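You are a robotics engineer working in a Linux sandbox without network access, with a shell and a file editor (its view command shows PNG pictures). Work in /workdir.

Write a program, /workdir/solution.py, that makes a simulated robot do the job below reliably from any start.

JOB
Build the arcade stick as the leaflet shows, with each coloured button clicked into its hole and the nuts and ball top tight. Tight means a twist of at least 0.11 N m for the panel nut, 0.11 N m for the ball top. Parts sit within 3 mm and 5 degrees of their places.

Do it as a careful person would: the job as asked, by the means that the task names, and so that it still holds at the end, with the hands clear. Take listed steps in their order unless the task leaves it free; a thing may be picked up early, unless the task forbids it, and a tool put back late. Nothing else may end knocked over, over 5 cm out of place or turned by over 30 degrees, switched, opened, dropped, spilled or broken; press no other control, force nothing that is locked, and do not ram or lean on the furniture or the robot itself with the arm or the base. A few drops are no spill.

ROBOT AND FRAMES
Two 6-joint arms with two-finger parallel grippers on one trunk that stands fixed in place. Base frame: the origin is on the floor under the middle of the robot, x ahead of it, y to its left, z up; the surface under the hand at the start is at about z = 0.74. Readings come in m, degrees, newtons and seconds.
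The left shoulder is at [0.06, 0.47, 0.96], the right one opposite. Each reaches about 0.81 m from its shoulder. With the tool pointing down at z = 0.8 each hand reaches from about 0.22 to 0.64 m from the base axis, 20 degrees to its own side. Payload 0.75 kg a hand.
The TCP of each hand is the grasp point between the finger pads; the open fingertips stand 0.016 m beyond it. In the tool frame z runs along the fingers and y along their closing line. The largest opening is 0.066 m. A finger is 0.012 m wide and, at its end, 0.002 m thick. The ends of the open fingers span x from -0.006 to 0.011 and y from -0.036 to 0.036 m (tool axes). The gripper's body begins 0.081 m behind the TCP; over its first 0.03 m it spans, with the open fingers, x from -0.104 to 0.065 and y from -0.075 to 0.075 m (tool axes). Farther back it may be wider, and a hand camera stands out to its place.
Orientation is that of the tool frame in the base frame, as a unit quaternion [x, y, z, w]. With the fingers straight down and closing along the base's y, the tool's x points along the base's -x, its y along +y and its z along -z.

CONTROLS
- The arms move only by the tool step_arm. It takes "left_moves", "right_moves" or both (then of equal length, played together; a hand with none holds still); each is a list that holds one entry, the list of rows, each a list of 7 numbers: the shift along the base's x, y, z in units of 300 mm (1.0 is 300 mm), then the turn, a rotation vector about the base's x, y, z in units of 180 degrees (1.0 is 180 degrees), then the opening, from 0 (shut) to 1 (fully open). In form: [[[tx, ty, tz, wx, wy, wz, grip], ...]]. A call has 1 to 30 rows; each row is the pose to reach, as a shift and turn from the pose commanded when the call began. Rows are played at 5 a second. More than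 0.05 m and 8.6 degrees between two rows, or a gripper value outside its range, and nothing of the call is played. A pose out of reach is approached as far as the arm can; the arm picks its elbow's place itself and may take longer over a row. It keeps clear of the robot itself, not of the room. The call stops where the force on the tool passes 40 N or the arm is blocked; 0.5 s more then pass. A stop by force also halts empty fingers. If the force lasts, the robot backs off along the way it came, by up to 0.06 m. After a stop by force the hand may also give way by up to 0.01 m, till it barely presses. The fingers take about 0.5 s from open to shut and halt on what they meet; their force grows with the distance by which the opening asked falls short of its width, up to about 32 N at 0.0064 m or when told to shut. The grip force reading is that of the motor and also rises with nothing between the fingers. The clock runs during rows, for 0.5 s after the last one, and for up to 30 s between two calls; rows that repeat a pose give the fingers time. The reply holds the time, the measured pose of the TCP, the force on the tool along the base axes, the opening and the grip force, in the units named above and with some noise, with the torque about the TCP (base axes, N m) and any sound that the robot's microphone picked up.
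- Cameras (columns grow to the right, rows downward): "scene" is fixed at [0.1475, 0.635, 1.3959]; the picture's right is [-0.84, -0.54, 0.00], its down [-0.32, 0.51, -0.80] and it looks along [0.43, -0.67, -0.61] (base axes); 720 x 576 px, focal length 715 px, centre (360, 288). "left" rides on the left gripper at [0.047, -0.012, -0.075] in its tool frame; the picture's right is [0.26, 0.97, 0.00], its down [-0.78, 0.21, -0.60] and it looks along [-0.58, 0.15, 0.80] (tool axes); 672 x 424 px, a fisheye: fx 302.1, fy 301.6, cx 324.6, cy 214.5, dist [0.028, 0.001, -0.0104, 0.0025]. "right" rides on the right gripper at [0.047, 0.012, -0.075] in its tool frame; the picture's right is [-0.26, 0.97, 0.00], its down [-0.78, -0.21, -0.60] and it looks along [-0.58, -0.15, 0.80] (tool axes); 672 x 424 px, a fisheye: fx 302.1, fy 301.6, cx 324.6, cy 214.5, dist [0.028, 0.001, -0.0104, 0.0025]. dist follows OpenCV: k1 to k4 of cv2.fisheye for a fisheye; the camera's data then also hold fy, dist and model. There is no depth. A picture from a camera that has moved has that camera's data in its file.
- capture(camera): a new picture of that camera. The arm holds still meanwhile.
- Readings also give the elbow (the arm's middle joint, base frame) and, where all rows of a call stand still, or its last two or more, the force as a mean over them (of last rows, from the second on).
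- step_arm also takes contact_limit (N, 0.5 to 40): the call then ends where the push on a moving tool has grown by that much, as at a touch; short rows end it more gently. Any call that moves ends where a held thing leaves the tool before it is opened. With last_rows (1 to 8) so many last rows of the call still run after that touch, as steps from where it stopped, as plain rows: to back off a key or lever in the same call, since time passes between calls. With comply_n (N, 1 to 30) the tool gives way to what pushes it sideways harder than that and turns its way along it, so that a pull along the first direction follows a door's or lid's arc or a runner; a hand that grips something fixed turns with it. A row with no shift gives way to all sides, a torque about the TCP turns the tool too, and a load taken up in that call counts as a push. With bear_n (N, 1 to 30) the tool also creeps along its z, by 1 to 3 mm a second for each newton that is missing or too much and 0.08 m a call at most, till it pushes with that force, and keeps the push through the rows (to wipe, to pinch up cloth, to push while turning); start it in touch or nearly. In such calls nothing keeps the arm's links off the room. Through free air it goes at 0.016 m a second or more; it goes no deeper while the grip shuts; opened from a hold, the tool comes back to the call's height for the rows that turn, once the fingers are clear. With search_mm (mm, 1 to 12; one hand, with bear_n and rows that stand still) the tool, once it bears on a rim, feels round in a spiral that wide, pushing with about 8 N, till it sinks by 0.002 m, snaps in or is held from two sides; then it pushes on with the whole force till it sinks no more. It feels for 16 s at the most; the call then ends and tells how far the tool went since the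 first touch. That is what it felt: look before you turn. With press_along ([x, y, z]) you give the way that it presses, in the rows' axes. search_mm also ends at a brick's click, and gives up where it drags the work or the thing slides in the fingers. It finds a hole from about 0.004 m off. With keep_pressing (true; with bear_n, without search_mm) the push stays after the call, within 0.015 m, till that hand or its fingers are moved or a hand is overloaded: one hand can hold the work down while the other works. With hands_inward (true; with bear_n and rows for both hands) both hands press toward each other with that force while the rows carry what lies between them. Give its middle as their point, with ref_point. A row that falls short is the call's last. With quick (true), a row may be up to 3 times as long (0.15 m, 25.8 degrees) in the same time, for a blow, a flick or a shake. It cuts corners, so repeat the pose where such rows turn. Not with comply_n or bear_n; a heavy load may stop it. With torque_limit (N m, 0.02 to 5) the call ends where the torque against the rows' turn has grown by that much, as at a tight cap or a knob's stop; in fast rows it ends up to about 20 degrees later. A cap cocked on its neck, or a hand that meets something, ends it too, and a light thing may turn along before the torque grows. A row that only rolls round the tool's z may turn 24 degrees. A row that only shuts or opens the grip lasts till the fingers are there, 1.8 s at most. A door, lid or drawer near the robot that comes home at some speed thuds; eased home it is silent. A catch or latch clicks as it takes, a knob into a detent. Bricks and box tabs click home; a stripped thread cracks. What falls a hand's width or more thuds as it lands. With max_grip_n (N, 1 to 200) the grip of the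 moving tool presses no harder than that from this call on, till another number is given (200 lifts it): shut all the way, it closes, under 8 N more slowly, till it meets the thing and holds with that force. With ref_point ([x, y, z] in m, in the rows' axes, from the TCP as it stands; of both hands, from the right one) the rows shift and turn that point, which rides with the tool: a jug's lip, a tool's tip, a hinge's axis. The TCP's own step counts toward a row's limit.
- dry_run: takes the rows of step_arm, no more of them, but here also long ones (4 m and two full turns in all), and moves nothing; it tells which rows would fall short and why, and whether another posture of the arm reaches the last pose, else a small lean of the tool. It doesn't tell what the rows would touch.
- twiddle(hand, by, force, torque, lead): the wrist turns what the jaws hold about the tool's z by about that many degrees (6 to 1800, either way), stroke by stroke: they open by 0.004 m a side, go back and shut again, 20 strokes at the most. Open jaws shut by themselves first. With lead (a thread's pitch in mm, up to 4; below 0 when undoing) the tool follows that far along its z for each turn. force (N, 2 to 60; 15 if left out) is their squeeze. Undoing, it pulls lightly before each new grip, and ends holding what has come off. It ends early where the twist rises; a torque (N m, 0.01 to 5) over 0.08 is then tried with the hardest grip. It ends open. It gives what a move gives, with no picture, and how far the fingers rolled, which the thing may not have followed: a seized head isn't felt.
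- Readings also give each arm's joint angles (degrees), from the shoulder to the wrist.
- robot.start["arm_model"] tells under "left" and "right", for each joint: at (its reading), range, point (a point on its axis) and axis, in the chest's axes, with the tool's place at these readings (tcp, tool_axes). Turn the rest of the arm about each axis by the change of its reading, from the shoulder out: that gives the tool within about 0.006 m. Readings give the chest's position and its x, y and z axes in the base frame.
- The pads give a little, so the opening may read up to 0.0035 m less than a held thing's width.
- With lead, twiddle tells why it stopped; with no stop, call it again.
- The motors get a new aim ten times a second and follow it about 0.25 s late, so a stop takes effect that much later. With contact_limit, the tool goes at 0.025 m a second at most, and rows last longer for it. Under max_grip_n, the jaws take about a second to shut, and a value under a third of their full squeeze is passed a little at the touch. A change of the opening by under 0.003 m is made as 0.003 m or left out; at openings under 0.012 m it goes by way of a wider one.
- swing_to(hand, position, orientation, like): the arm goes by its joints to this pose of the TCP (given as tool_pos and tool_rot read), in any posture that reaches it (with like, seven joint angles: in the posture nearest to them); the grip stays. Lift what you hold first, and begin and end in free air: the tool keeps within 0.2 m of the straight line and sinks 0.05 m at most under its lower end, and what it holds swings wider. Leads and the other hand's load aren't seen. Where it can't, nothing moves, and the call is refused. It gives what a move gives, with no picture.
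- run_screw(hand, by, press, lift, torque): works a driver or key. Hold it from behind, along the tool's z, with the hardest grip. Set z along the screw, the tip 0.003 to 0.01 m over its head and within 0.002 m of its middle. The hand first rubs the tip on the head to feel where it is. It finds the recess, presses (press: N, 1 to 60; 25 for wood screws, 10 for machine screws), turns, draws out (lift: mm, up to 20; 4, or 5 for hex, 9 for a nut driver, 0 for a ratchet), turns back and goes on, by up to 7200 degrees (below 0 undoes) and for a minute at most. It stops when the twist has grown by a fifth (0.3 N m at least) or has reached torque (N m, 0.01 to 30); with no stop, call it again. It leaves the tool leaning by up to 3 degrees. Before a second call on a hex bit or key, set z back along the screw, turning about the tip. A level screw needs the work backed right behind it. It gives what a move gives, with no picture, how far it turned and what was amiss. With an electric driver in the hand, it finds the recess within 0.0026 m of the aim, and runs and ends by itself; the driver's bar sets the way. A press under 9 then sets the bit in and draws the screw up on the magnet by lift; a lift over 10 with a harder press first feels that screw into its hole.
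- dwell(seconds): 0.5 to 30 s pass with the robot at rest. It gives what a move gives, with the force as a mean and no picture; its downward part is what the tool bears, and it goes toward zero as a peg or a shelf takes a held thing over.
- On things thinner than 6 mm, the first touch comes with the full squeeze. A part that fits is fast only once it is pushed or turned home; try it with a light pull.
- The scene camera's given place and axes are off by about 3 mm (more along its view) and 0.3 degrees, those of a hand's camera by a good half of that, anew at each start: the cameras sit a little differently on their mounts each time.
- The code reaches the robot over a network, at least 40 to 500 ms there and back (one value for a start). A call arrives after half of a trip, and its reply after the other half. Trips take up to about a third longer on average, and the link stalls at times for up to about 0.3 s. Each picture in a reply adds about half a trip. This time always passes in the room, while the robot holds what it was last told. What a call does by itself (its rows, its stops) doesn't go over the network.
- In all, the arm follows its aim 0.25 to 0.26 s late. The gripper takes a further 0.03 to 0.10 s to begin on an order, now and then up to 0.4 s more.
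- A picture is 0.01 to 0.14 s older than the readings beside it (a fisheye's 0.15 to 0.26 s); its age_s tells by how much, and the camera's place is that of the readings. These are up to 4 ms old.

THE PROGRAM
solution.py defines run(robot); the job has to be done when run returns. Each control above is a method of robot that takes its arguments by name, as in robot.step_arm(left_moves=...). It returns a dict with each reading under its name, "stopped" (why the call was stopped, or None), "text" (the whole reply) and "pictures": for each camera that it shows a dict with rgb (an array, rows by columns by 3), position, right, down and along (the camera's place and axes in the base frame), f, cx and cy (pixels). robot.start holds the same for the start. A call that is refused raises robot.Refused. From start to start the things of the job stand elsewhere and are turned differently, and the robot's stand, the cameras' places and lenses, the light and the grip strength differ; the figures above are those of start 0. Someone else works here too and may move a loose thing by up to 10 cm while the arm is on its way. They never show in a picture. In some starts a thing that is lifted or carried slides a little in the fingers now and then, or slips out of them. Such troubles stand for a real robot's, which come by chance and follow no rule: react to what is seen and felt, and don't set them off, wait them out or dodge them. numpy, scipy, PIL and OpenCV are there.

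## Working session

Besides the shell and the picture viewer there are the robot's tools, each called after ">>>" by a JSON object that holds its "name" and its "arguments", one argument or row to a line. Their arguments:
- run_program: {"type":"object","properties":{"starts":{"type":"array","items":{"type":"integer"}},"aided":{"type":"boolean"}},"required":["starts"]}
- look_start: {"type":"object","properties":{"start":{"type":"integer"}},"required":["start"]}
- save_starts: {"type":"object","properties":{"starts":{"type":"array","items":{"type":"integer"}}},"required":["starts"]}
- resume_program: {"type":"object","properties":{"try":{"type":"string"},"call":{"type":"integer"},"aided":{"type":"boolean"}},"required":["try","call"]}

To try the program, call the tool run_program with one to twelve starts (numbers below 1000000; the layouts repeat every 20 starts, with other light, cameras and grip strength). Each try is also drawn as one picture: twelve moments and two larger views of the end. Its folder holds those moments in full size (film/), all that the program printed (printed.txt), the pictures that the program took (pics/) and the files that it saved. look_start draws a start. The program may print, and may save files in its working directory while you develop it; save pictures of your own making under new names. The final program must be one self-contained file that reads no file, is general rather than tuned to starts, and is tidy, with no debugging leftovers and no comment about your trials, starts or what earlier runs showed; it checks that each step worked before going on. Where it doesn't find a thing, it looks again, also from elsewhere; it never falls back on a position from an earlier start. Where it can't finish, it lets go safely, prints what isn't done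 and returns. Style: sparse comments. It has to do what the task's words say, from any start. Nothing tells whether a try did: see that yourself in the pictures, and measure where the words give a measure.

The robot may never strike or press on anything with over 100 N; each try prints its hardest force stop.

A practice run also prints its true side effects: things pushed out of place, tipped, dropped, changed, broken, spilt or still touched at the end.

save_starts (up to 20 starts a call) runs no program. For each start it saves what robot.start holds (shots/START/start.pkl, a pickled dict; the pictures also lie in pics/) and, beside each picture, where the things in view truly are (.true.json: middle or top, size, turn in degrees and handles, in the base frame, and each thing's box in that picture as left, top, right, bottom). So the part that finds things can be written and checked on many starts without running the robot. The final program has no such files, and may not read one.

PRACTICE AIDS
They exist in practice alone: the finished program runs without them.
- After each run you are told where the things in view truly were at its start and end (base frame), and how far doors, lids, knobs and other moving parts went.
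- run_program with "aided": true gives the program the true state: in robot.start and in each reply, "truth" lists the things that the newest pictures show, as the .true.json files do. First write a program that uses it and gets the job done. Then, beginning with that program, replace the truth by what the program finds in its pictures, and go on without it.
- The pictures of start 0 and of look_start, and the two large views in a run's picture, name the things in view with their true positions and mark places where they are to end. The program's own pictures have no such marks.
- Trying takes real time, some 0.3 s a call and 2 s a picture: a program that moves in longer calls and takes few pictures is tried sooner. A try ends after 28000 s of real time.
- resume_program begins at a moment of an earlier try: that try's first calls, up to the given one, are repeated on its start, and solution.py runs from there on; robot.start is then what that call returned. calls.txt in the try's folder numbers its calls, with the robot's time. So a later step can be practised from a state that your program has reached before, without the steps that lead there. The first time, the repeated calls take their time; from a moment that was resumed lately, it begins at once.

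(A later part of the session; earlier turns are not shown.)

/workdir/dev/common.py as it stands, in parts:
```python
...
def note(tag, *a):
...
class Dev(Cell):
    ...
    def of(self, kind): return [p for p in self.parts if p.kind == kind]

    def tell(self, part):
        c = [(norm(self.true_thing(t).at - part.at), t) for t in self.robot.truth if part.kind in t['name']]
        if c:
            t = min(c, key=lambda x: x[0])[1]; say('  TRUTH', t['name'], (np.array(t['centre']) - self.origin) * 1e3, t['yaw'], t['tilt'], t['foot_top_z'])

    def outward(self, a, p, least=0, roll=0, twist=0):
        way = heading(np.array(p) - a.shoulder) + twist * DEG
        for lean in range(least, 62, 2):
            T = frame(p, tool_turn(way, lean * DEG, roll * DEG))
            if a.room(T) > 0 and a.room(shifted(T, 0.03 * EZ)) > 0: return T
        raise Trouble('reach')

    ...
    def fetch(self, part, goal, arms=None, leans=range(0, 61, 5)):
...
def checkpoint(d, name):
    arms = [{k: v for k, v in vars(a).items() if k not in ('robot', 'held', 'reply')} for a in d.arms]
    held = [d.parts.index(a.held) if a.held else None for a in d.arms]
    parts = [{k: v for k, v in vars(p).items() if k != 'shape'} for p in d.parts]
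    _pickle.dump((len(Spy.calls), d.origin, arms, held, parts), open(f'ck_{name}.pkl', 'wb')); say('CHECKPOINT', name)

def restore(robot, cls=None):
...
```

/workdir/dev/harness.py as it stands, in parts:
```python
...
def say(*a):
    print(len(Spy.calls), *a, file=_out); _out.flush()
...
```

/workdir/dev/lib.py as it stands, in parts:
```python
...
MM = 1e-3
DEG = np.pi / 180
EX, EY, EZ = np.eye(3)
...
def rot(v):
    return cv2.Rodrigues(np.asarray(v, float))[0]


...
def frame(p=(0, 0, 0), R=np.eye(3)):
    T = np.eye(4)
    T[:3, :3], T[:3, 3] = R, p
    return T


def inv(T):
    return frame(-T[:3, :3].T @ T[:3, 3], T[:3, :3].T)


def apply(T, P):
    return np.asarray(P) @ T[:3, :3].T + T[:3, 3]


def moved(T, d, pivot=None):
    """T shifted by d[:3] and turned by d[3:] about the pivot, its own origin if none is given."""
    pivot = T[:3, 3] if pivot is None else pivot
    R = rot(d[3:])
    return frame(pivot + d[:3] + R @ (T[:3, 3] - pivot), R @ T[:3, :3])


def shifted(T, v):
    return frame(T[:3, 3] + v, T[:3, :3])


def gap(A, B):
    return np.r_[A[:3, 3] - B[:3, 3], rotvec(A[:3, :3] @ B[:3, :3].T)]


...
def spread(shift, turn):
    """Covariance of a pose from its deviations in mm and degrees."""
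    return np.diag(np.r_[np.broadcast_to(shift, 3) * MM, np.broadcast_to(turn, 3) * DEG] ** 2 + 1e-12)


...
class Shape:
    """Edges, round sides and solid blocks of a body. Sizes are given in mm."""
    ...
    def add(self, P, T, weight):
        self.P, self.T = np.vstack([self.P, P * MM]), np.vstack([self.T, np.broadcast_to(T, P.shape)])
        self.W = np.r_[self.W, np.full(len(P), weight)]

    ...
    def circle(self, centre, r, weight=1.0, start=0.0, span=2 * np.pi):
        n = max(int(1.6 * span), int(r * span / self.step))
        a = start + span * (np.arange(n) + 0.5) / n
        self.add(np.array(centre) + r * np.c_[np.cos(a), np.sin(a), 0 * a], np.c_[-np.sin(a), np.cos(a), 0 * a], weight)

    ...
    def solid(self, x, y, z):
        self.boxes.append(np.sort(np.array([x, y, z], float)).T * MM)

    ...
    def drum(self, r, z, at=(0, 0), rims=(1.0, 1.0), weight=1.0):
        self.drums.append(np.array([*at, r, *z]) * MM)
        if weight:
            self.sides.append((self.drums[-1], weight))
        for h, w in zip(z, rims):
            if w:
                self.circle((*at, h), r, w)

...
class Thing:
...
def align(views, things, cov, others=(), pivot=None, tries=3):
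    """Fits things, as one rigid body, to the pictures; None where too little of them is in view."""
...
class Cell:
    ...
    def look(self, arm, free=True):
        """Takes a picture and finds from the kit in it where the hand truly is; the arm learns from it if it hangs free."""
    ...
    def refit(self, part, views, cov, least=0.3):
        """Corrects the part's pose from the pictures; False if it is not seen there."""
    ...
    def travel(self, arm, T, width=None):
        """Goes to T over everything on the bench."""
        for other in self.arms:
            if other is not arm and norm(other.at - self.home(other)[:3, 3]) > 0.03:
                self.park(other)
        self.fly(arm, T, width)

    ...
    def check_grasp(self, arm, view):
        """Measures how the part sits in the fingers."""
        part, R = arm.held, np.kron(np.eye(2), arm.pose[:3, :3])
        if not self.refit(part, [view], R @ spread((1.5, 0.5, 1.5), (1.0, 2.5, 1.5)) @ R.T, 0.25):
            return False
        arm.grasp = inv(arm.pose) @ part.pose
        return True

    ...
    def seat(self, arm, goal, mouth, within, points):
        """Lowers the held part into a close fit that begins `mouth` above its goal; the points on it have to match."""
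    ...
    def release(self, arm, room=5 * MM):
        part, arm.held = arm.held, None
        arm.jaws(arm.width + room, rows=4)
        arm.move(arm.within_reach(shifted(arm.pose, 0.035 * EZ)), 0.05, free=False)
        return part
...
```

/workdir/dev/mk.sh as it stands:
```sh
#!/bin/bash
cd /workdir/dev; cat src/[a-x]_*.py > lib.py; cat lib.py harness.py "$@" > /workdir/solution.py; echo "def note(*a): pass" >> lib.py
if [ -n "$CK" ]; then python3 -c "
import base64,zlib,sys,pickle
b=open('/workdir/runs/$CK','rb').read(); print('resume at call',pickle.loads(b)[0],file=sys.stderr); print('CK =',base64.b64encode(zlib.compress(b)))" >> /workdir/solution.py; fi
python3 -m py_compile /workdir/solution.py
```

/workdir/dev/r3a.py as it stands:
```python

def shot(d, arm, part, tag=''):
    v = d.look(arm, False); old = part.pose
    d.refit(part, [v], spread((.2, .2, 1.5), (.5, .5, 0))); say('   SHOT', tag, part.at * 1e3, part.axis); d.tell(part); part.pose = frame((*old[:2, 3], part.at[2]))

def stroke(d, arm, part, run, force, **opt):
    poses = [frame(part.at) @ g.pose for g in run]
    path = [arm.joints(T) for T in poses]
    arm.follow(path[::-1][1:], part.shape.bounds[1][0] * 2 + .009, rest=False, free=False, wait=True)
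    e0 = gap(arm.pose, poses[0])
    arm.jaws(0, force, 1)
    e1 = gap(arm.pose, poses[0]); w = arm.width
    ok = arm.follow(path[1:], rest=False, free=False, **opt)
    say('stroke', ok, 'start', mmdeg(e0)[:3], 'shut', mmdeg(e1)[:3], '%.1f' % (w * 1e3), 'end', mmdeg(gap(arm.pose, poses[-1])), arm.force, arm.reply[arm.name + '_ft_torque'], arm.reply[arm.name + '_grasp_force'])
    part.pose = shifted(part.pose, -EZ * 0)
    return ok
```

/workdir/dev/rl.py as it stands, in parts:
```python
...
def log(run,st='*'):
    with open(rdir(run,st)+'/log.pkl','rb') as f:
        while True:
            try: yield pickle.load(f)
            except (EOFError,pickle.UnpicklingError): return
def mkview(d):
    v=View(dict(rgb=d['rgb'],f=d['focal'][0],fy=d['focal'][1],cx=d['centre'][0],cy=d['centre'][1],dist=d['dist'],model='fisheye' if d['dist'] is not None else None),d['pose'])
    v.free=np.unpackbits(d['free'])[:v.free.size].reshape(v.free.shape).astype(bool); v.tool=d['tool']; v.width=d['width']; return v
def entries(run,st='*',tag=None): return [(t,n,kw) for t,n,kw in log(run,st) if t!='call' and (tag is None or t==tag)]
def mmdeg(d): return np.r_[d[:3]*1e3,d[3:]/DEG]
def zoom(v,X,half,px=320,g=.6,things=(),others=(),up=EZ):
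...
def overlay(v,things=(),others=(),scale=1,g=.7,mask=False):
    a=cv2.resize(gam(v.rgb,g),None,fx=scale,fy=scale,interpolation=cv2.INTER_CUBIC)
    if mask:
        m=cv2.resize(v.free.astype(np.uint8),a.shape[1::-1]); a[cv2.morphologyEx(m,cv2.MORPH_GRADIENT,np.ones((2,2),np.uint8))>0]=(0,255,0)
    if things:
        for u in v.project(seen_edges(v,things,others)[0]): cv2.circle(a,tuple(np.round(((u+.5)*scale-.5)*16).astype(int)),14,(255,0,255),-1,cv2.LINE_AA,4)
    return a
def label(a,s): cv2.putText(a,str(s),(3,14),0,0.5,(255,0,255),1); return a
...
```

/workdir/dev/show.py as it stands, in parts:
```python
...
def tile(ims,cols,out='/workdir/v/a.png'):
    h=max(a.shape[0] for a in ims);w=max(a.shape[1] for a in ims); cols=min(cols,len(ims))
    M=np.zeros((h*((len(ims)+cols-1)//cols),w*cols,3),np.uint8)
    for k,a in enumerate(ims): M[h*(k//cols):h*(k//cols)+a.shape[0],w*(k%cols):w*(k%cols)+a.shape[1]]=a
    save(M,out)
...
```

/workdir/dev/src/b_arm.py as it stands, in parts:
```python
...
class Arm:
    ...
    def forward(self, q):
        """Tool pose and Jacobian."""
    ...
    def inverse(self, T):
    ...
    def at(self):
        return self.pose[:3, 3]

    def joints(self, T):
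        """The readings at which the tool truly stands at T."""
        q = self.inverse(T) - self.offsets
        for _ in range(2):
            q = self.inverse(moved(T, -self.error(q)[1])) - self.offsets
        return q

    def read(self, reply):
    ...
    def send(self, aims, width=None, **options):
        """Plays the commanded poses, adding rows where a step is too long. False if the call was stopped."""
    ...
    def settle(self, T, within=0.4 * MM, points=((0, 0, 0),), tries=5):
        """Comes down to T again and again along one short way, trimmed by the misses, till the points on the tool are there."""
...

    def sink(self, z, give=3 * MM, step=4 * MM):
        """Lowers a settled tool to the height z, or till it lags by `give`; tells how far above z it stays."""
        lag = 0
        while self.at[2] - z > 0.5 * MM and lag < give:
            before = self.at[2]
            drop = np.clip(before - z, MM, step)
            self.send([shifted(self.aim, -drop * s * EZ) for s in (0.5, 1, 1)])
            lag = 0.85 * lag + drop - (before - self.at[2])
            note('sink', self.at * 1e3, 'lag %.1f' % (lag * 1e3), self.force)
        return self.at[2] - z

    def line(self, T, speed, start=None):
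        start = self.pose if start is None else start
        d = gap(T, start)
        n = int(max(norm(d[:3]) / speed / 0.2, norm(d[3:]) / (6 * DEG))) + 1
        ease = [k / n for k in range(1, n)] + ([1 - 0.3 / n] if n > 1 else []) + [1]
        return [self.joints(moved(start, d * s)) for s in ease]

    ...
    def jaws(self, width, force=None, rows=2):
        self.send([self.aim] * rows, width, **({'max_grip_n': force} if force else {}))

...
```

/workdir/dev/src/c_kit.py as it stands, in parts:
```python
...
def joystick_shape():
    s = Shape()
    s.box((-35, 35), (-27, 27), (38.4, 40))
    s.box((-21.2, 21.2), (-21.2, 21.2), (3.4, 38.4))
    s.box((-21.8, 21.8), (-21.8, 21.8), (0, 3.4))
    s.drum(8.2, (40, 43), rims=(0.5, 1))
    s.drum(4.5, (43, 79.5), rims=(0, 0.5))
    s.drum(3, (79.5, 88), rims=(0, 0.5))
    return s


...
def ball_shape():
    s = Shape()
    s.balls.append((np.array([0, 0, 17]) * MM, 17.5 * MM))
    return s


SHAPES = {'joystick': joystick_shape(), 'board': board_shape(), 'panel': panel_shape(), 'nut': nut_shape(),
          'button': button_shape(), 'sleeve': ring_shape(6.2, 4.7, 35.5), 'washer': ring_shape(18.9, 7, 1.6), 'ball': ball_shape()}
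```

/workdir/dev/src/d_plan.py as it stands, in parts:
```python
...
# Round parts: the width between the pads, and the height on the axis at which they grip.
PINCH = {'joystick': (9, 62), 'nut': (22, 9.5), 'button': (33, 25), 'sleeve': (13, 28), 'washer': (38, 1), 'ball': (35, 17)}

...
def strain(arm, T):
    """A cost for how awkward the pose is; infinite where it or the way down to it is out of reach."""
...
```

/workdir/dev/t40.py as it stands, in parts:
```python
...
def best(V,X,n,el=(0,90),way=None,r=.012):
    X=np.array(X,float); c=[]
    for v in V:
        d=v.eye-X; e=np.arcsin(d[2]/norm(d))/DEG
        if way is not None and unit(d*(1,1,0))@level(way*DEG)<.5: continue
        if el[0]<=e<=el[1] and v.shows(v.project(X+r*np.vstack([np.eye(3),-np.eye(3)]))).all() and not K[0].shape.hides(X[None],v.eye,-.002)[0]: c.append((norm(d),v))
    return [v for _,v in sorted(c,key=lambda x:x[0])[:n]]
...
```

```bash
cd /workdir; ls runs/025*/ runs/025*/film runs/022*/film; head -c 2500 runs/025*/out.txt; echo; echo ....; tail -25 runs/022*/out.txt | cut -c1-220; cat dev/show.py
```

```text
runs/022_start2/film:
00_408s.png
01_429s.png
02_454s.png
03_478s.png
04_504s.png
05_532s.png
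06_591s.png
07_622s.png
08_658s.png
09_693s.png
10_732s.png
11_753s.png

runs/025_start2/:
calls.txt
film
film.png
log.pkl
out.txt
pics
printed.txt
solution.py

runs/025_start2/film:
00_408s.png
01_454s.png
02_504s.png
03_561s.png
04_622s.png
05_693s.png
06_813s.png
07_903s.png
08_1005s.png
09_1120s.png
10_1242s.png
11_1363s.png
382 look right [ -3.12  65.26 864.76] innov [-0.52 -0.31  0.27  0.07 -0.16  0.11] n 341 sh 0.66 sd [0.19 0.15 0.13] 
382   refit ball [ 0.   -0.04  0.31 -0.   -0.    0.  ] n 80 sh 0.07 sd [0.18 0.15 1.04 0.5  0.5  0.  ] -> [  2.    69.96 841.43]
382    SHOT released [  2.    70.   841.12] [0. 0. 1.]
382 19 45.00000000000001
387 look right [ -5.5   69.32 897.55] innov [-0.59 -0.31  0.4   0.08  0.09 -0.35] n 334 sh 0.71 sd [0.28 0.2  0.19] 
387   refit ball [-0.03  0.   -2.38 -0.   -0.    0.  ] n 72 sh 0.07 sd [0.2  0.18 0.28 0.5  0.5  0.  ] -> [  1.97  70.   838.74]
387    SHOT  [  2.    70.   841.12] [0. 0. 1.]
391 stroke True start [-0.11 -1.38 -2.56] shut [ 0.12 -1.49 -2.18] 0.0 end [-1.63  0.93 -2.37  0.04  0.29  0.36] [-4.38 -8.13  0.54] [0.08, -0.01, 0.07] 13.6
393 look right [ -5.41  69.51 862.87] innov [-0.82 -0.18  0.16 -0.   -0.07 -0.27] n 379 sh 0.67 sd [0.18 0.11 0.1 ] 
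393   refit ball [ 0.    0.04  3.28 -0.   -0.   -0.  ] n 82 sh 0.17 sd [0.19 0.14 0.14 0.5  0.5  0.  ] -> [  2.    70.04 844.4 ]
393    SHOT 0 [  2.    70.   841.12] [0. 0. 1.]
396 stroke True start [ 0.76 -1.04 -1.78] shut [ 0.57 -0.86 -2.09] 0.0 end [-1.72  0.43 -1.87 -0.19  0.36  0.16] [-4.69 -7.68  0.97] [0.08, -0.03, 0.09] 16.1
399 stroke True start [ 0.31 -1.58 -2.55] shut [-0.25 -0.55 -1.47] 0.0 end [-1.63  0.02 -1.76 -0.25  0.44  0.06] [-4.66 -8.22  0.81] [0.08, -0.01, 0.08] 14.1
402 stroke True start [ 1.26 -1.14 -2.58] shut [ 1.34 -0.42 -1.62] 0.0 end [-0.56  0.18 -1.48 -0.07  0.35 -0.05] [-4.38 -7.79  0.78] [0.04, -0.07, 0.1] 16.3
404 look right [ -4.16  69.53 867.34] innov [-0.75 -0.21  0.15 -0.03 -0.02 -0.31] n 369 sh 0.68 sd [0.18 0.12 0.11] 
404   refit ball [ 0.01 -0.04 -1.58  0.    0.    0.  ] n 81 sh 0.10 sd [0.2  0.16 0.17 0.5  0.5  0.  ] -> [  2.01  69.96 839.53]
404    SHOT 3 [  2.    70.   841.12] [0. 0. 1.]
407 stroke True start [-0.11 -1.27 -3.15] shut [ 0.42 -0.83 -1.78] 0.0 end [-2.18  0.49 -2.26 -0.13  0.4   0.37] [-4.78 -8.57  0.77] [0.1, 0.0, 0.07] 15.7
410 stroke True start [ 0.59 -0.93 -2.08] shut [ 0.61 -1.03 -1.69] 0.0 end [-1.47  1.07 -2.27 -0.22  0.35  0.27] [-4.2  -7.63  0.74] [0.03, -0.05, 0.05] 14.7
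413 stroke True start [ 0.37 -1.31 -3.36] shut [ 0.37 -1.46 -2.06] 0.0 end [-1.74  0.81 -2.29 -0.12  0.46  0.16] [-4.7  -7.8   0.94] [0.06, -0.02, 0.07] 15.5
415 look right [ -5.78  70.25 864.66] innov [-0.62 -0.17  0.34  0.05 -0.1  -0.3 ] n 374 sh 0.67 sd [0.18 0.12 0.11] 
415   refit ball [ 0.01 -0.03  0.81  0.   -0.    0.  ] n 81 sh 0.10 sd [0.
....
357 sink [-161.11 -312.29  796.85] lag -0.6 [0.1 1.  2.3]
358 sink [-161.33 -312.59  791.34] lag 0.0 [ 1.1 -0.5  1. ]
359 sink [-161.86 -312.71  785.17] lag -0.2 [-0.3  0.9  2.5]
360 sink [-162.03 -313.12  778.67] lag -0.6 [-1.3  0.1  1.9]
361 sink [-162.42 -313.42  776.12] lag -0.3 [-1.3 -0.6  2. ]
361   at pick err [-0.81 -0.56  0.28  0.21  0.04  0.1 ] 0.0002798302750547377
362   shut width 33.5 of 35.0 19.8
364 look right [-161.48 -312.66  801.31] innov [ 0.27  0.71  0.95  0.   -0.09 -0.03] n 84 sh 0.83 sd [0.54 0.37 0.5 ] 
364   refit ball [-0.08 -0.64 -2.48 -0.    0.   -0.  ] n 57 sh 0.81 sd [0.08 0.11 0.32 1.59 2.24 1.4 ] -> [-167.6  -316.56  773.51]
368 look right [ -5.04  63.74 878.21] innov [-1.83 -1.15  0.3   0.27 -0.53 -0.18] n 321 sh 0.65 sd [0.22 0.19 0.17] 
368   refit ball [ 0.04 -0.19  1.38 -0.    0.    0.  ] n 58 sh 0.82 sd [0.08 0.09 0.31 1.84 2.05 1.39] -> [ -0.64  67.92 851.43]
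369 settle 0 [ 0.27  0.28  2.16  0.26 -0.23  0.09] [0.36 0.41 2.21]
370 settle 1 [ 0.88  0.57  3.86  0.18 -0.24  0.03] [0.98 0.66 3.9 ]
371 settle 2 [ 1.36 -0.33  0.06  0.13  0.   -0.  ] [ 1.36 -0.27  0.07]
372 settle 3 [ 0.05 -0.25 -0.31 -0.21 -0.02  0.04] [ 0.06 -0.34 -0.33]
373 look right [ -3.76  65.   875.67] innov [-0.45 -0.23  0.35  0.08 -0.29 -0.3 ] n 322 sh 0.67 sd [0.23 0.19 0.16] 
373   refit ball [-0.05 -0.01  0.22 -0.   -0.    0.  ] n 58 sh 0.76 sd [0.07 0.11 0.32 1.83 2.05 1.39] -> [  2.06  70.32 849.27]
373 rel [ 0.06  0.32 12.77  0.23 -0.01 -0.23]
374 sink [ -3.34  65.09 873.48] lag 0.6 [0.4 1.7 1.6]
375 sink [ -3.1   65.16 871.76] lag 1.8 [-0.1  0.5  1.9]
376 sink [ -2.84  65.54 867.85] lag 0.6 [1.9 2.8 6. ]
377 sink [ -2.25  66.13 867.66] lag 3.3 [2.5 2.8 5.8]
377 LEFT 4.525456400354955 rel [ 1.62  1.62  4.62  0.54 -0.47 -0.01]
378 look right [ -2.25  66.13 867.66] innov [-0.62  0.02  0.06  0.   -0.23 -0.13] n 319 sh 0.65 sd [0.24 0.18 0.16] 
378 CHECKPOINT ball
import sys
from cam import *
from PIL import ImageDraw
def show(run,ids,cols=3,scale=1,crop=None,g=1.0,out='/workdir/v/a.png'):
    P=pics(run); ims=[]
    if ids is None: ids=list(P)
    for i in ids:
        a=P[i]['rgb']
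        if crop: a=a[crop[1]:crop[3],crop[0]:crop[2]]
        a=cv2.resize(gam(a,g),None,fx=scale,fy=scale,interpolation=cv2.INTER_CUBIC); cv2.putText(a,str(i),(3,16),0,0.55,(255,0,255),2); ims.append(a)
    tile(ims,cols,out)
def tile(ims,cols,out='/workdir/v/a.png'):
    h=max(a.shape[0] for a in ims);w=max(a.shape[1] for a in ims); cols=min(cols,len(ims))
    M=np.zeros((h*((len(ims)+cols-1)//cols),w*cols,3),np.uint8)
    for k,a in enumerate(ims): M[h*(k//cols):h*(k//cols)+a.shape[0],w*(k%cols):w*(k%cols)+a.shape[1]]=a
    save(M,out)
if __name__=='__main__':
    kw=dict(a.split('=') for a in sys.argv[2:]); kw={k:eval(v) for k,v in kw.items()}
    ids=kw.pop('ids',None)
    if isinstance(ids,str): ids=[i for i,p in pics(int(sys.argv[1])).items() if p['cam']==ids]
    show(int(sys.argv[1]),ids,**kw)
```

```bash
cd /workdir/dev; cat > t50.py <<'E'
from rl import *
ims=[]
for run,ns in ((22,(364,368,373,378)),(25,(382,387))):
    for t,n,kw in entries(run,tag='look'):
        if n in ns:
            v=mkview(kw['view']); ims.append(label(overlay(v),f'{run} {n}'))
tile(ims,2)
E
python3 t50.py; tail -5 ../runs/025*/printed.txt
```

```text
    arm.jaws(.044, rows=1); arm.move(shifted(arm.pose, .035 * EZ)); d.park(arm); d.travel(d.left, d.outward(d.left, (-.1, .16, .86), 50)); shot(d, d.left, p)
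                                                                                                  ~~~~~~~~~^^^^^^^^^^^^^^^^^^^^^^^^^^^^^
  File "solution.py", line 1173, in outward
    raise Trouble('reach')
<run_path>.Trouble: reach
```

View /workdir/v/a.png

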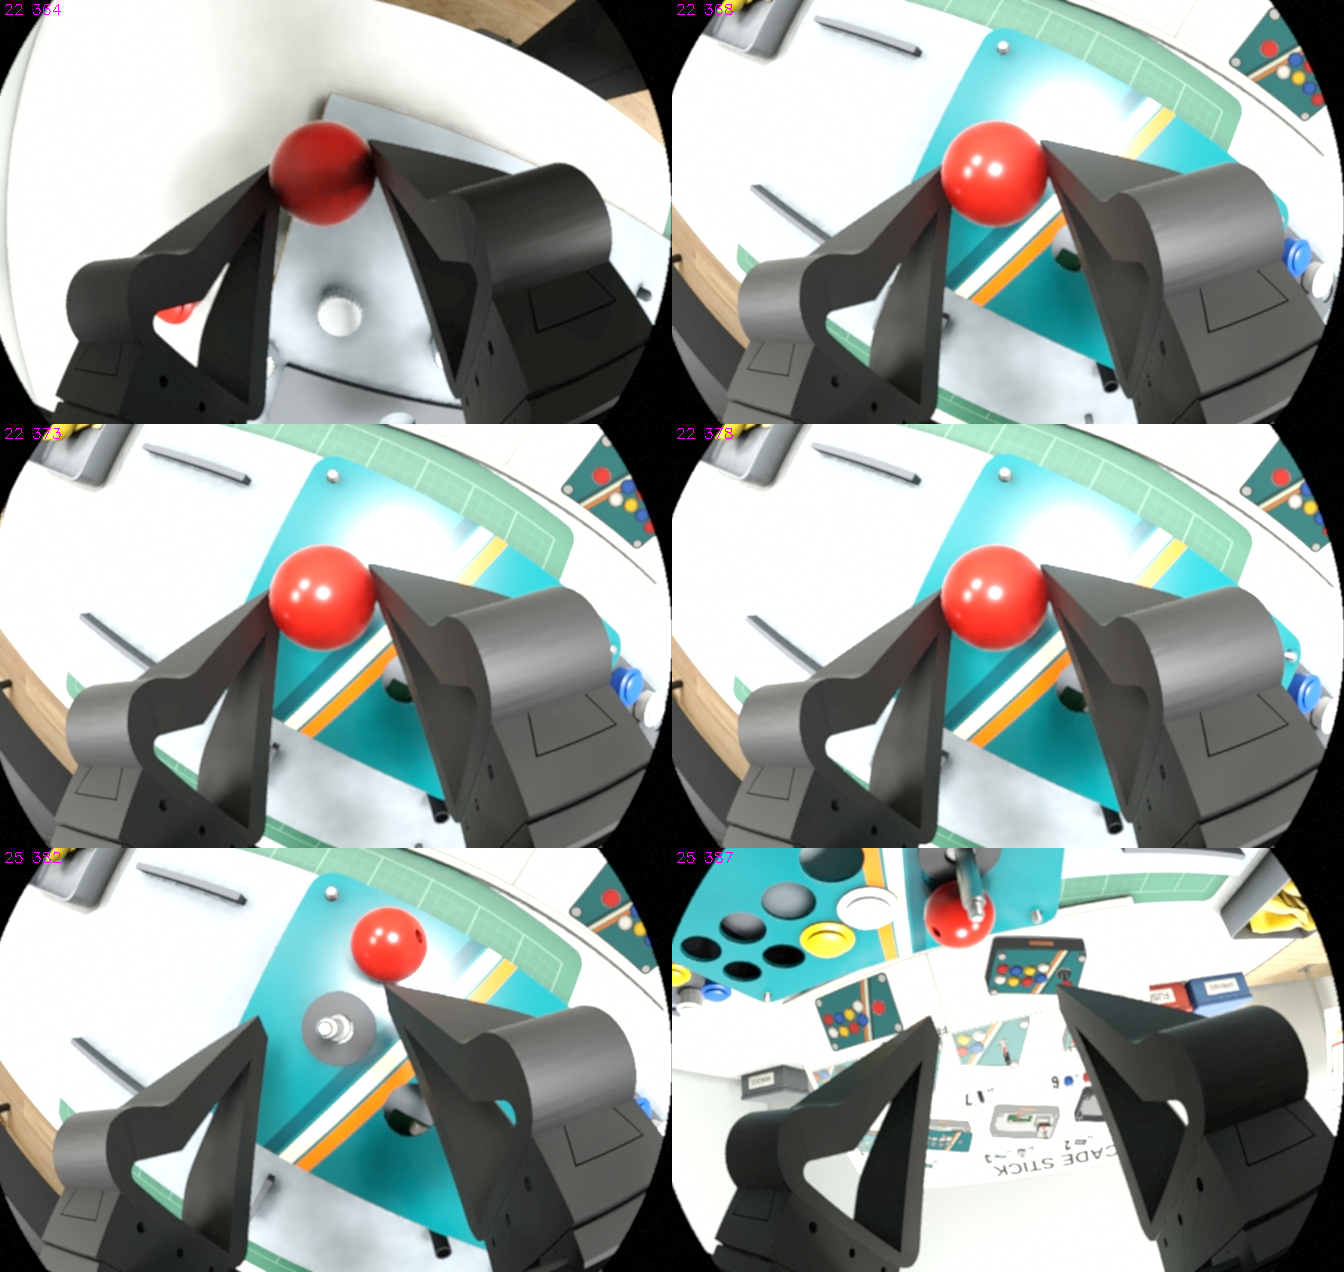

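View /workdir/runs/025_start2/film.png

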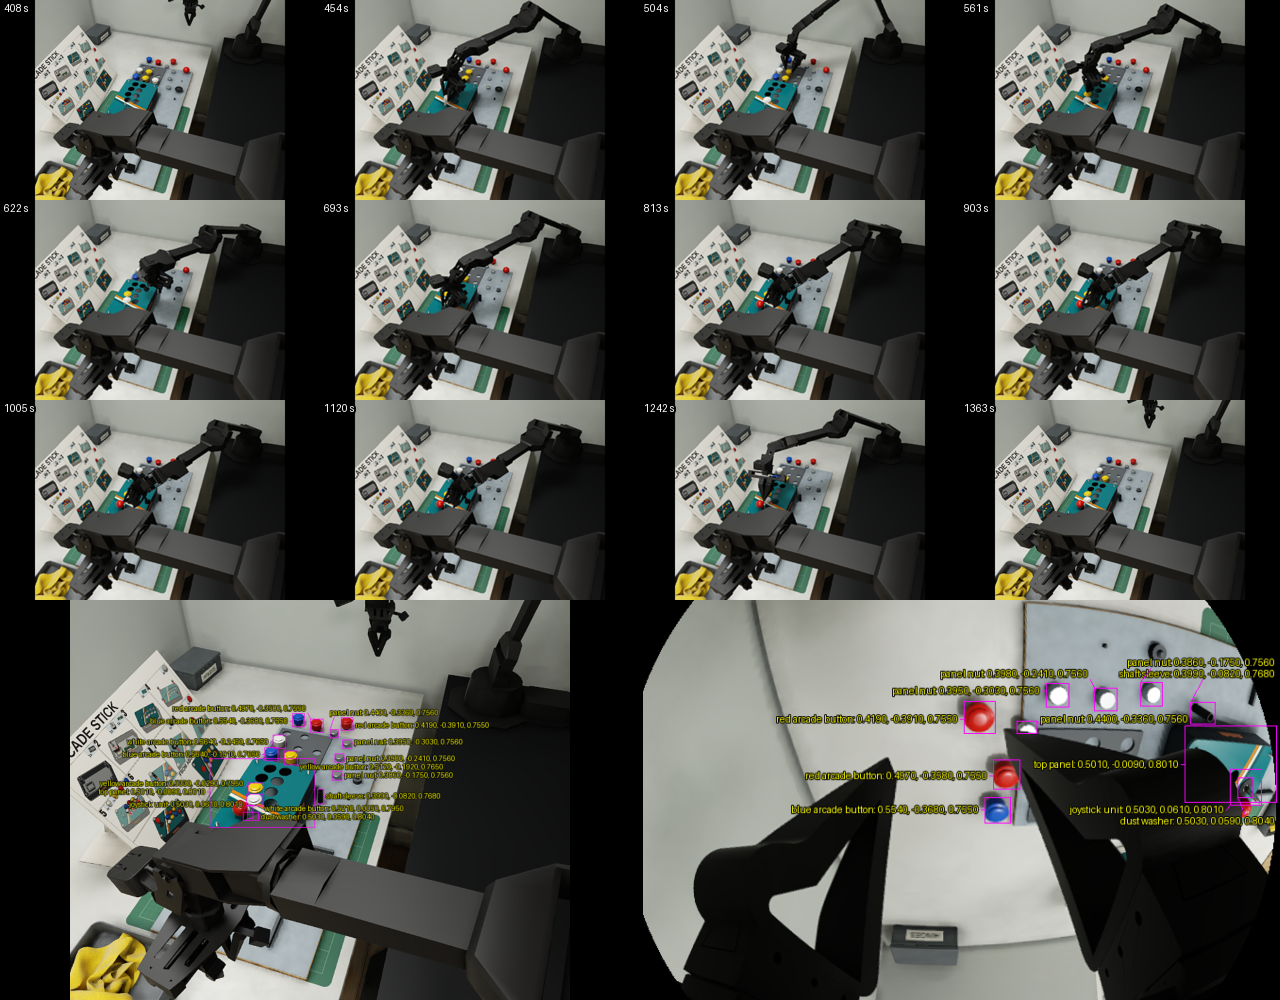

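```bash
cd /workdir/dev; cat > t50.py <<'E'
from rl import *
ims=[]
for run,ns in ((22,(356,364,368,378)),(25,(382,387,393,404))):
    for t,n,kw in entries(run,tag='look'):
        if n in ns or (run==22 and 352<n<358):
            v=mkview(kw['view']); a=v.rgb.astype(int); m=((a[...,0]>1.8*a[...,1]+10)&(a[...,0]>1.8*a[...,2]+10)).astype(np.uint8)
            k,l,s,c=cv2.connectedComponentsWithStats(m); j=1+s[1:,4].argmax(); x,y=c[j].astype(int)
            b=cv2.getRectSubPix(v.rgb,(140,140),(float(x),float(y)))
            ims.append(label(cv2.resize(gam(b,.6),None,fx=2.4,fy=2.4,interpolation=cv2.INTER_CUBIC),f'{run} {n}'))
tile(ims,4)
E
python3 t50.py; grep -n "ball" ../runs/022*/out.txt | head -5; grep -i -h "ball" ../shots/*/pics/*.true.json | head
```

```text
177:352 PLAN ball right cost 1.07 lean 30
179:355   refit ball [-0.05 -1.16 -0.05 -0.    0.   -0.  ] n 56 sh 0.70 sd [0.16 0.12 0.28 0.3  0.3  2.  ] -> [-169.05 -317.16  749.95]
189:364   refit ball [-0.08 -0.64 -2.48 -0.    0.   -0.  ] n 57 sh 0.81 sd [0.08 0.11 0.32 1.59 2.24 1.4 ] -> [-167.6  -316.56  773.51]
191:368   refit ball [ 0.04 -0.19  1.38 -0.    0.    0.  ] n 58 sh 0.82 sd [0.08 0.09 0.31 1.84 2.05 1.39] -> [ -0.64  67.92 851.43]
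197:373   refit ball [-0.05 -0.01  0.22 -0.   -0.    0.  ] n 58 sh 0.76 sd [0.07 0.11 0.32 1.83 2.05 1.39] -> [  2.06  70.32 849.27]
```

View /workdir/v/a.png

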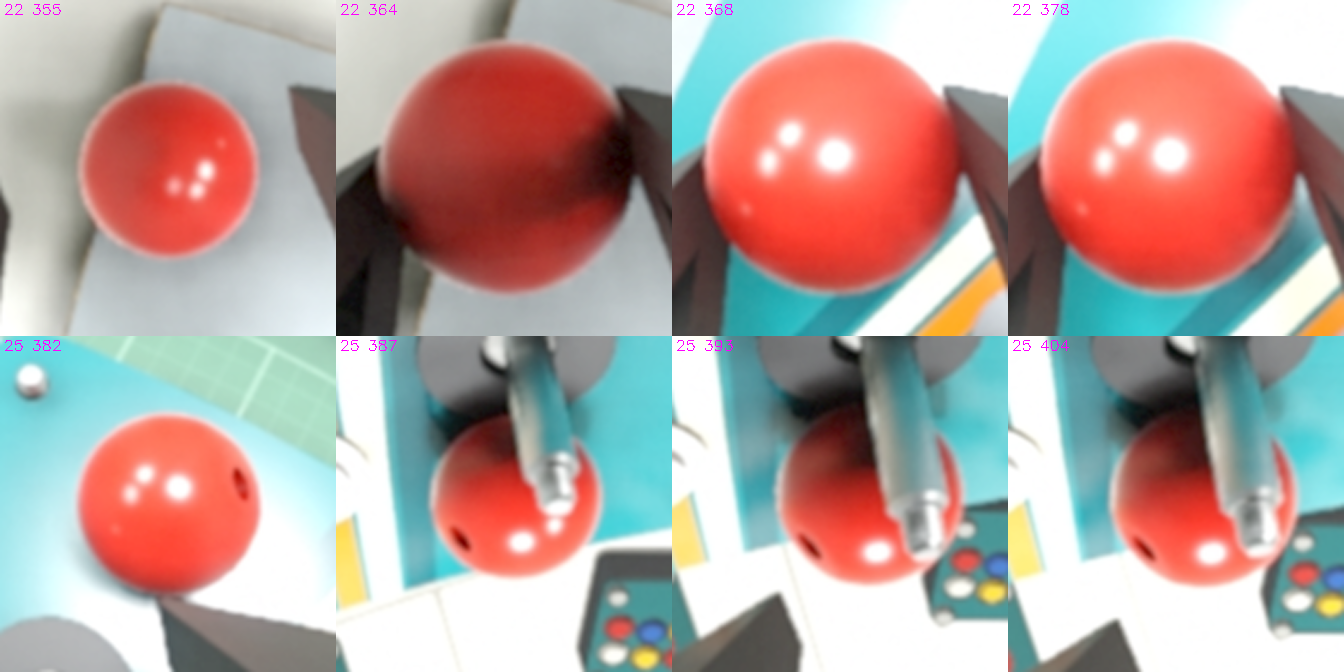

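```bash
cd /workdir/dev; cat > t51.py <<'E'
from rl import *
import os
seen=set()
for d in sorted(glob.glob('/workdir/runs/*')):
    if not os.path.exists(d+'/log.pkl'): continue
    run=int(d.split('/')[-1][:3]); st=d.split('start')[-1]
    try:
      for t,n,kw in log(run,st):
        if t=='call':
            for th in kw['reply'].get('truth') or []:
                if 'ball' in th['name']:
                    key=(run,st,tuple(np.round(th['centre'],3)))
                    if key not in seen: seen.add(key); print(run,st,n,th)
    except Exception as e: print(d,e)
E
python3 t51.py | cut -c1-400 | head -30; grep -n -i "ball" r4.py r5.py r2.py | cut -c1-250; ls ../shots/0 ../shots/0/pics; grep -il ball ../start0/pics/* ../shots/*/pics/*.json
```

```text
/workdir/runs/003_start7 too many values to unpack (expected 3)
/workdir/runs/004_start0 too many values to unpack (expected 3)
/workdir/runs/005_start7 too many values to unpack (expected 3)
/workdir/runs/006_start13 too many values to unpack (expected 3)
/workdir/runs/006_start2 too many values to unpack (expected 3)
/workdir/runs/006_start7 too many values to unpack (expected 3)
/workdir/runs/008_start2 too many values to unpack (expected 3)
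9 2 293 {'name': 'ball top', 'centre': [0.331, -0.326, 0.766], 'size': [0.035, 0.035, 0.033], 'yaw': 113.0, 'tilt': 0, 'foot_top_z': [0.75, 0.783]}
15 34 113 {'name': 'ball top', 'centre': [0.388, -0.104, 0.766], 'size': [0.035, 0.035, 0.033], 'yaw': -84.0, 'tilt': 0, 'foot_top_z': [0.75, 0.783]}
16 2 46 {'name': 'ball top', 'centre': [0.331, -0.326, 0.766], 'size': [0.035, 0.035, 0.033], 'yaw': 113.0, 'tilt': 0, 'foot_top_z': [0.75, 0.783]}
r4.py:32:    p = Thing('ball', SHAPES['ball'], frame((-.169, -.316, .75))); d.parts.append(p); goal = frame((.002, .07, .8365))
r4.py:35:    checkpoint(d, 'ball')
../shots/0:
pics
start.pkl

../shots/0/pics:
000_left.json
000_left.png
000_left.true.json
000_right.json
000_right.png
000_right.true.json
000_scene.json
000_scene.png
000_scene.true.json
```

```bash
cd /workdir/dev; grep -E "END rel|rel goal" ../runs/018*/out.txt; cat > t52.py <<'E'
from rl import *
E=[(n,mkview(kw['view'])) for t,n,kw in entries(25,tag='look')][:8]
s=Shape(); s.drum(4.5,(50,79.5),rims=(0,.5)); s.drum(3,(79.5,88),rims=(0,.5))
j=Thing('j',s,frame((.002,.07,.757)))
f=align([v for n,v in E[:4]],[j],spread((1.5,1.5,1),(1,1,0)),pivot=np.array([.002,.07,.845])); print(mmdeg(f.d),f.share,f.count,mmdeg(np.sqrt(np.diag(f.cov))))
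j.pose=moved(j.pose,f.d,f.pivot)
tile([label(zoom(v,(.002,.07,.838),.014,330,things=th),n) for th in ((),[j]) for n,v in E[:4]],4)
E
python3 t52.py
```

```text
../runs/018_start2/out.txt:116   rel goal [ 1.17 -1.56  0.35 -1.87 -0.93 -0.7 ]
../runs/018_start2/out.txt:119   END rel goal [ 1.75 -1.03 -1.21 -0.72 -1.24 -0.74]
../runs/018_start2/out.txt:145   rel goal [ 0.98  0.63 -0.06  0.55 -0.1  -0.84]
../runs/018_start2/out.txt:148   END rel goal [ 0.42 -0.19  0.72  0.74 -1.56  0.08]
../runs/018_start2/out.txt:189   rel goal [-0.36 -0.57  0.34 -0.08 -0.2   0.12]
../runs/018_start2/out.txt:192   END rel goal [-0.92 -0.01 -0.16 -0.09  0.15  0.16]
[-1.47  0.13  0.57  0.03  0.27  0.  ] 0.49789451339654534 167.0 [0.25 0.1  0.22 0.27 0.82 0.  ]
```

View /workdir/v/a.png

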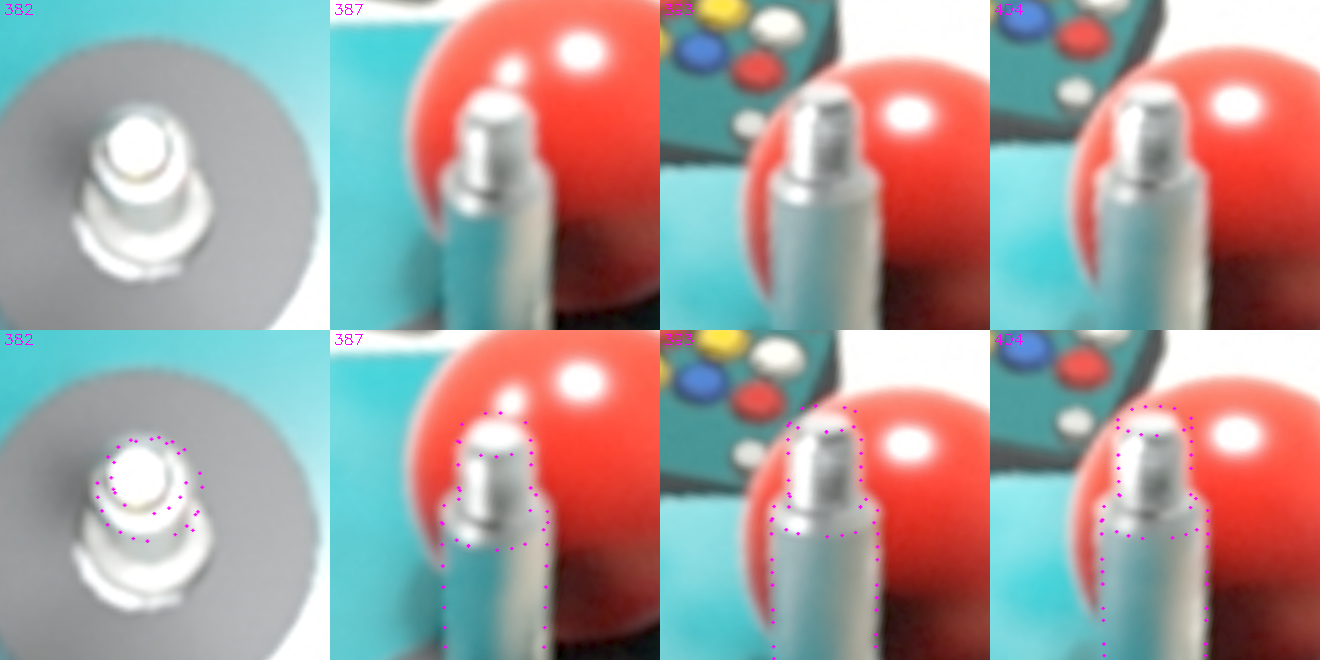

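```bash
cd /workdir/dev; python3 - <<'E'
import re
p='src/b_arm.py'; s=open(p).read()
a=s.index('    def sink(self'); b=s.index('    def line(self')
s=s[:a]+'''    def nudged(self, d, pivot=None):
        """The command that moves the tool by d from where the last one took it, its joints going on the ways they came."""
        return self.forward(self.inverse(self.aim) + self.joints(moved(self.pose, d, pivot)) - self.joints(self.pose))[0]

    def sink(self, z, give=3 * MM, step=4 * MM):
        """Lowers a settled tool to the height z, or till it lags by `give`; tells how far above z it stays."""
        lag = 0
        while self.at[2] - z > 0.5 * MM and lag < give:
            before = self.at[2]
            drop = np.clip(before - z, MM, step)
            self.send([self.nudged(np.r_[-drop * s * EZ, 0, 0, 0]) for s in (0.5, 1, 1)])
            lag = 0.85 * lag + drop - (before - self.at[2])
            note('sink', self.at * 1e3, 'lag %.1f' % (lag * 1e3), self.force)
        return self.at[2] - z

'''+s[b:]
open(p,'w').write(s)
p='src/c_kit.py'; s=open(p).read()
s=s.replace("np.array([0, 0, 17]) * MM, 17.5","np.array([0, 0, 15.5]) * MM, 17.5")
s=s.replace("""    s.drum(4.5, (43, 79.5), rims=(0, 0.5))
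    s.drum(3, (79.5, 88), rims=(0, 0.5))
""","""    s.drum(4.5, (43, 78.7), rims=(0, 0.6))
    s.drum(3, (80.2, 87.3), rims=(0.4, 0.4))
    s.circle((0, 0, 88), 2.4, 0.6)
""")
open(p,'w').write(s)
p='src/d_plan.py'; s=open(p).read()
s=s.replace("'ball': (35, 17)","'ball': (35, 15.5)")
open(p,'w').write(s)
E
cat > r7.py <<'E'

def shaft(d, arm, views):
    j = d.of('joystick')[0]
    d.refit(j, views, spread((1.5, 1.5, .3), (.5, .5, 0))); top = apply(j.pose, (0, 0, .088)); say('SHAFT', top * 1e3, j.axis)
    return top

def run(robot):
    d = restore(robot); arm = d.right
    d.bench.shape = Shape(); d.bench.shape.solid((-204.5, 94.5), (-329.6, 329.6), (740, 749.7)); d.bench.shape.line((0,0,700),(1,0,700))
    views = []
    for p, least, roll in (((-.005, .06, .875), 30, 0), ((-.02, .05, .88), 35, 180), ((.0, .05, .87), 45, 0)):
        try: d.travel(arm, d.outward(arm, p, least, roll), .05); views.append(d.look(arm))
        except Trouble as t: say(t)
    top = shaft(d, arm, views)
    for kind, z, mouth, end in (('sleeve', .800, .045, .012), ('ball', .838, .007, 0)):
        if kind == 'ball': d.parts.append(Thing('ball', SHAPES['ball'], frame((-.169, -.316, .75))))
        p = d.of(kind)[0]; say(kind, p.at)
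        arm, goal = d.fetch(p, frame((*top[:2], z + (.012 if kind == 'sleeve' else 0))), [arm])
        goal[2, 3] = z
        for k in range(36):
            g = goal @ frame(R=rot(EZ * k * 10 * DEG))
            if k == 0 or strain(arm, shifted(g @ inv(arm.grasp), mouth * EZ)) < best[0]: best = strain(arm, shifted(g @ inv(arm.grasp), mouth * EZ)), g
        goal = best[1]; say('strain', best[0])
        d.travel(arm, shifted(goal @ inv(arm.grasp), (mouth + .012) * EZ)); d.check_grasp(arm, d.look(arm))
        arm.settle(shifted(goal @ inv(arm.grasp), (mouth + .006) * EZ), 1 * MM, [arm.grasp[:3, 3]], 4); d.check_grasp(arm, d.look(arm))
        checkpoint(d, kind)
        if kind == 'sleeve':
            say('SEAT', d.seat(arm, shifted(goal, end * EZ), mouth - end, .5 * MM, [(0, 0, 0)])); d.look(arm, False); d.tell(p)
            d.release(arm); p.pose = goal; v = d.look(arm); d.refit(p, [v], spread((1, 1, 3), 1)); d.tell(p)
        else:
            for off in ((0, 0), (1, 0), (-1, 0), (0, 1), (0, -1), (2, 0), (0, 2), (0, 0)):
                g = shifted(goal, np.r_[off, 0] * MM)
                arm.settle(shifted(g @ inv(arm.grasp), (mouth + .002) * EZ), .35 * MM, [arm.grasp[:3, 3]], 8)
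                say('OFF', off, 'rel', mmdeg(gap(p.pose, goal)))
                arm.sink((g @ inv(arm.grasp))[2, 3], step=2 * MM); say('  BLOCK rel', mmdeg(gap(p.pose, goal)))
            d.look(arm, False); checkpoint(d, 'on')
            arm.held = None; arm.jaws(.044, rows=3); shot(d, arm, p, 'released')
E
CK=022_start2/ck_washer.pkl ./mk.sh common.py r3a.py r7.py
```

```text
resume at call 352
```

>>> {"name": "resume_program", "arguments": {
  "try": "022_start2",
  "call": 352,
  "aided": true
}}

```text
start 2: the program ran to its end; ended at 978 s after 143 calls; force stops 0; side effects: none; picture: runs/026_start2/film.png
truly, at the start (base frame, m): encoder board middle [0.35, 0.08, 0.766], turned -90.0 degrees; joystick unit middle [0.306, -0.05, 0.794], turned 67.0 degrees; top panel middle [0.465, 0.228, 0.765], turned 0.0 degrees; shaft sleeve middle [0.504, -0.152, 0.768], turned -178.0 degrees; dust washer middle [0.333, -0.175, 0.761], turned -90.0 degrees; panel nut middle [0.385, -0.175, 0.756], turned 0.0 degrees; panel nut middle [0.397, -0.241, 0.756], turned -33.0 degrees; panel nut middle [0.439, -0.336, 0.756], turned -9.0 degrees; panel nut middle [0.394, -0.303, 0.756], turned -156.0 degrees; blue arcade button middle [0.554, -0.368, 0.755], turned -128.0 degrees; red arcade button middle [0.497, -0.358, 0.755], turned -70.0 degrees; yellow arcade button middle [0.511, -0.246, 0.765], turned -90.0 degrees; white arcade button middle [0.563, -0.246, 0.765], turned -90.0 degrees; white arcade button middle [0.459, -0.192, 0.765], turned -90.0 degrees; yellow arcade button middle [0.511, -0.192, 0.765], turned -90.0 degrees; blue arcade button middle [0.563, -0.192, 0.765], turned -90.0 degrees
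truly, at the end (base frame, m): encoder board middle [0.453, -0.039, 0.77], turned -90.0 degrees; joystick unit middle [0.504, 0.062, 0.801], turned 90.0 degrees; top panel middle [0.5, -0.009, 0.807], turned -90.0 degrees; shaft sleeve middle [0.399, -0.082, 0.768], turned 0.0 degrees; dust washer middle [0.502, 0.062, 0.812], turned -1.0 degrees; panel nut middle [0.386, -0.174, 0.756], turned 0.0 degrees; panel nut middle [0.398, -0.24, 0.756], turned -33.0 degrees; panel nut middle [0.44, -0.335, 0.756], turned -9.0 degrees; panel nut middle [0.395, -0.302, 0.756], turned -156.0 degrees; blue arcade button middle [0.554, -0.368, 0.755], turned -128.0 degrees; red arcade button middle [0.497, -0.358, 0.755], turned -70.0 degrees; yellow arcade button middle [0.532, -0.029, 0.799], turned -101.0 degrees; white arcade button middle [0.564, -0.245, 0.765], turned -90.0 degrees; white arcade button middle [0.52, 0.005, 0.801], turned -20.0 degrees; yellow arcade button middle [0.512, -0.191, 0.765], turned -90.0 degrees; blue arcade button middle [0.564, -0.191, 0.765], turned -90.0 degrees
```

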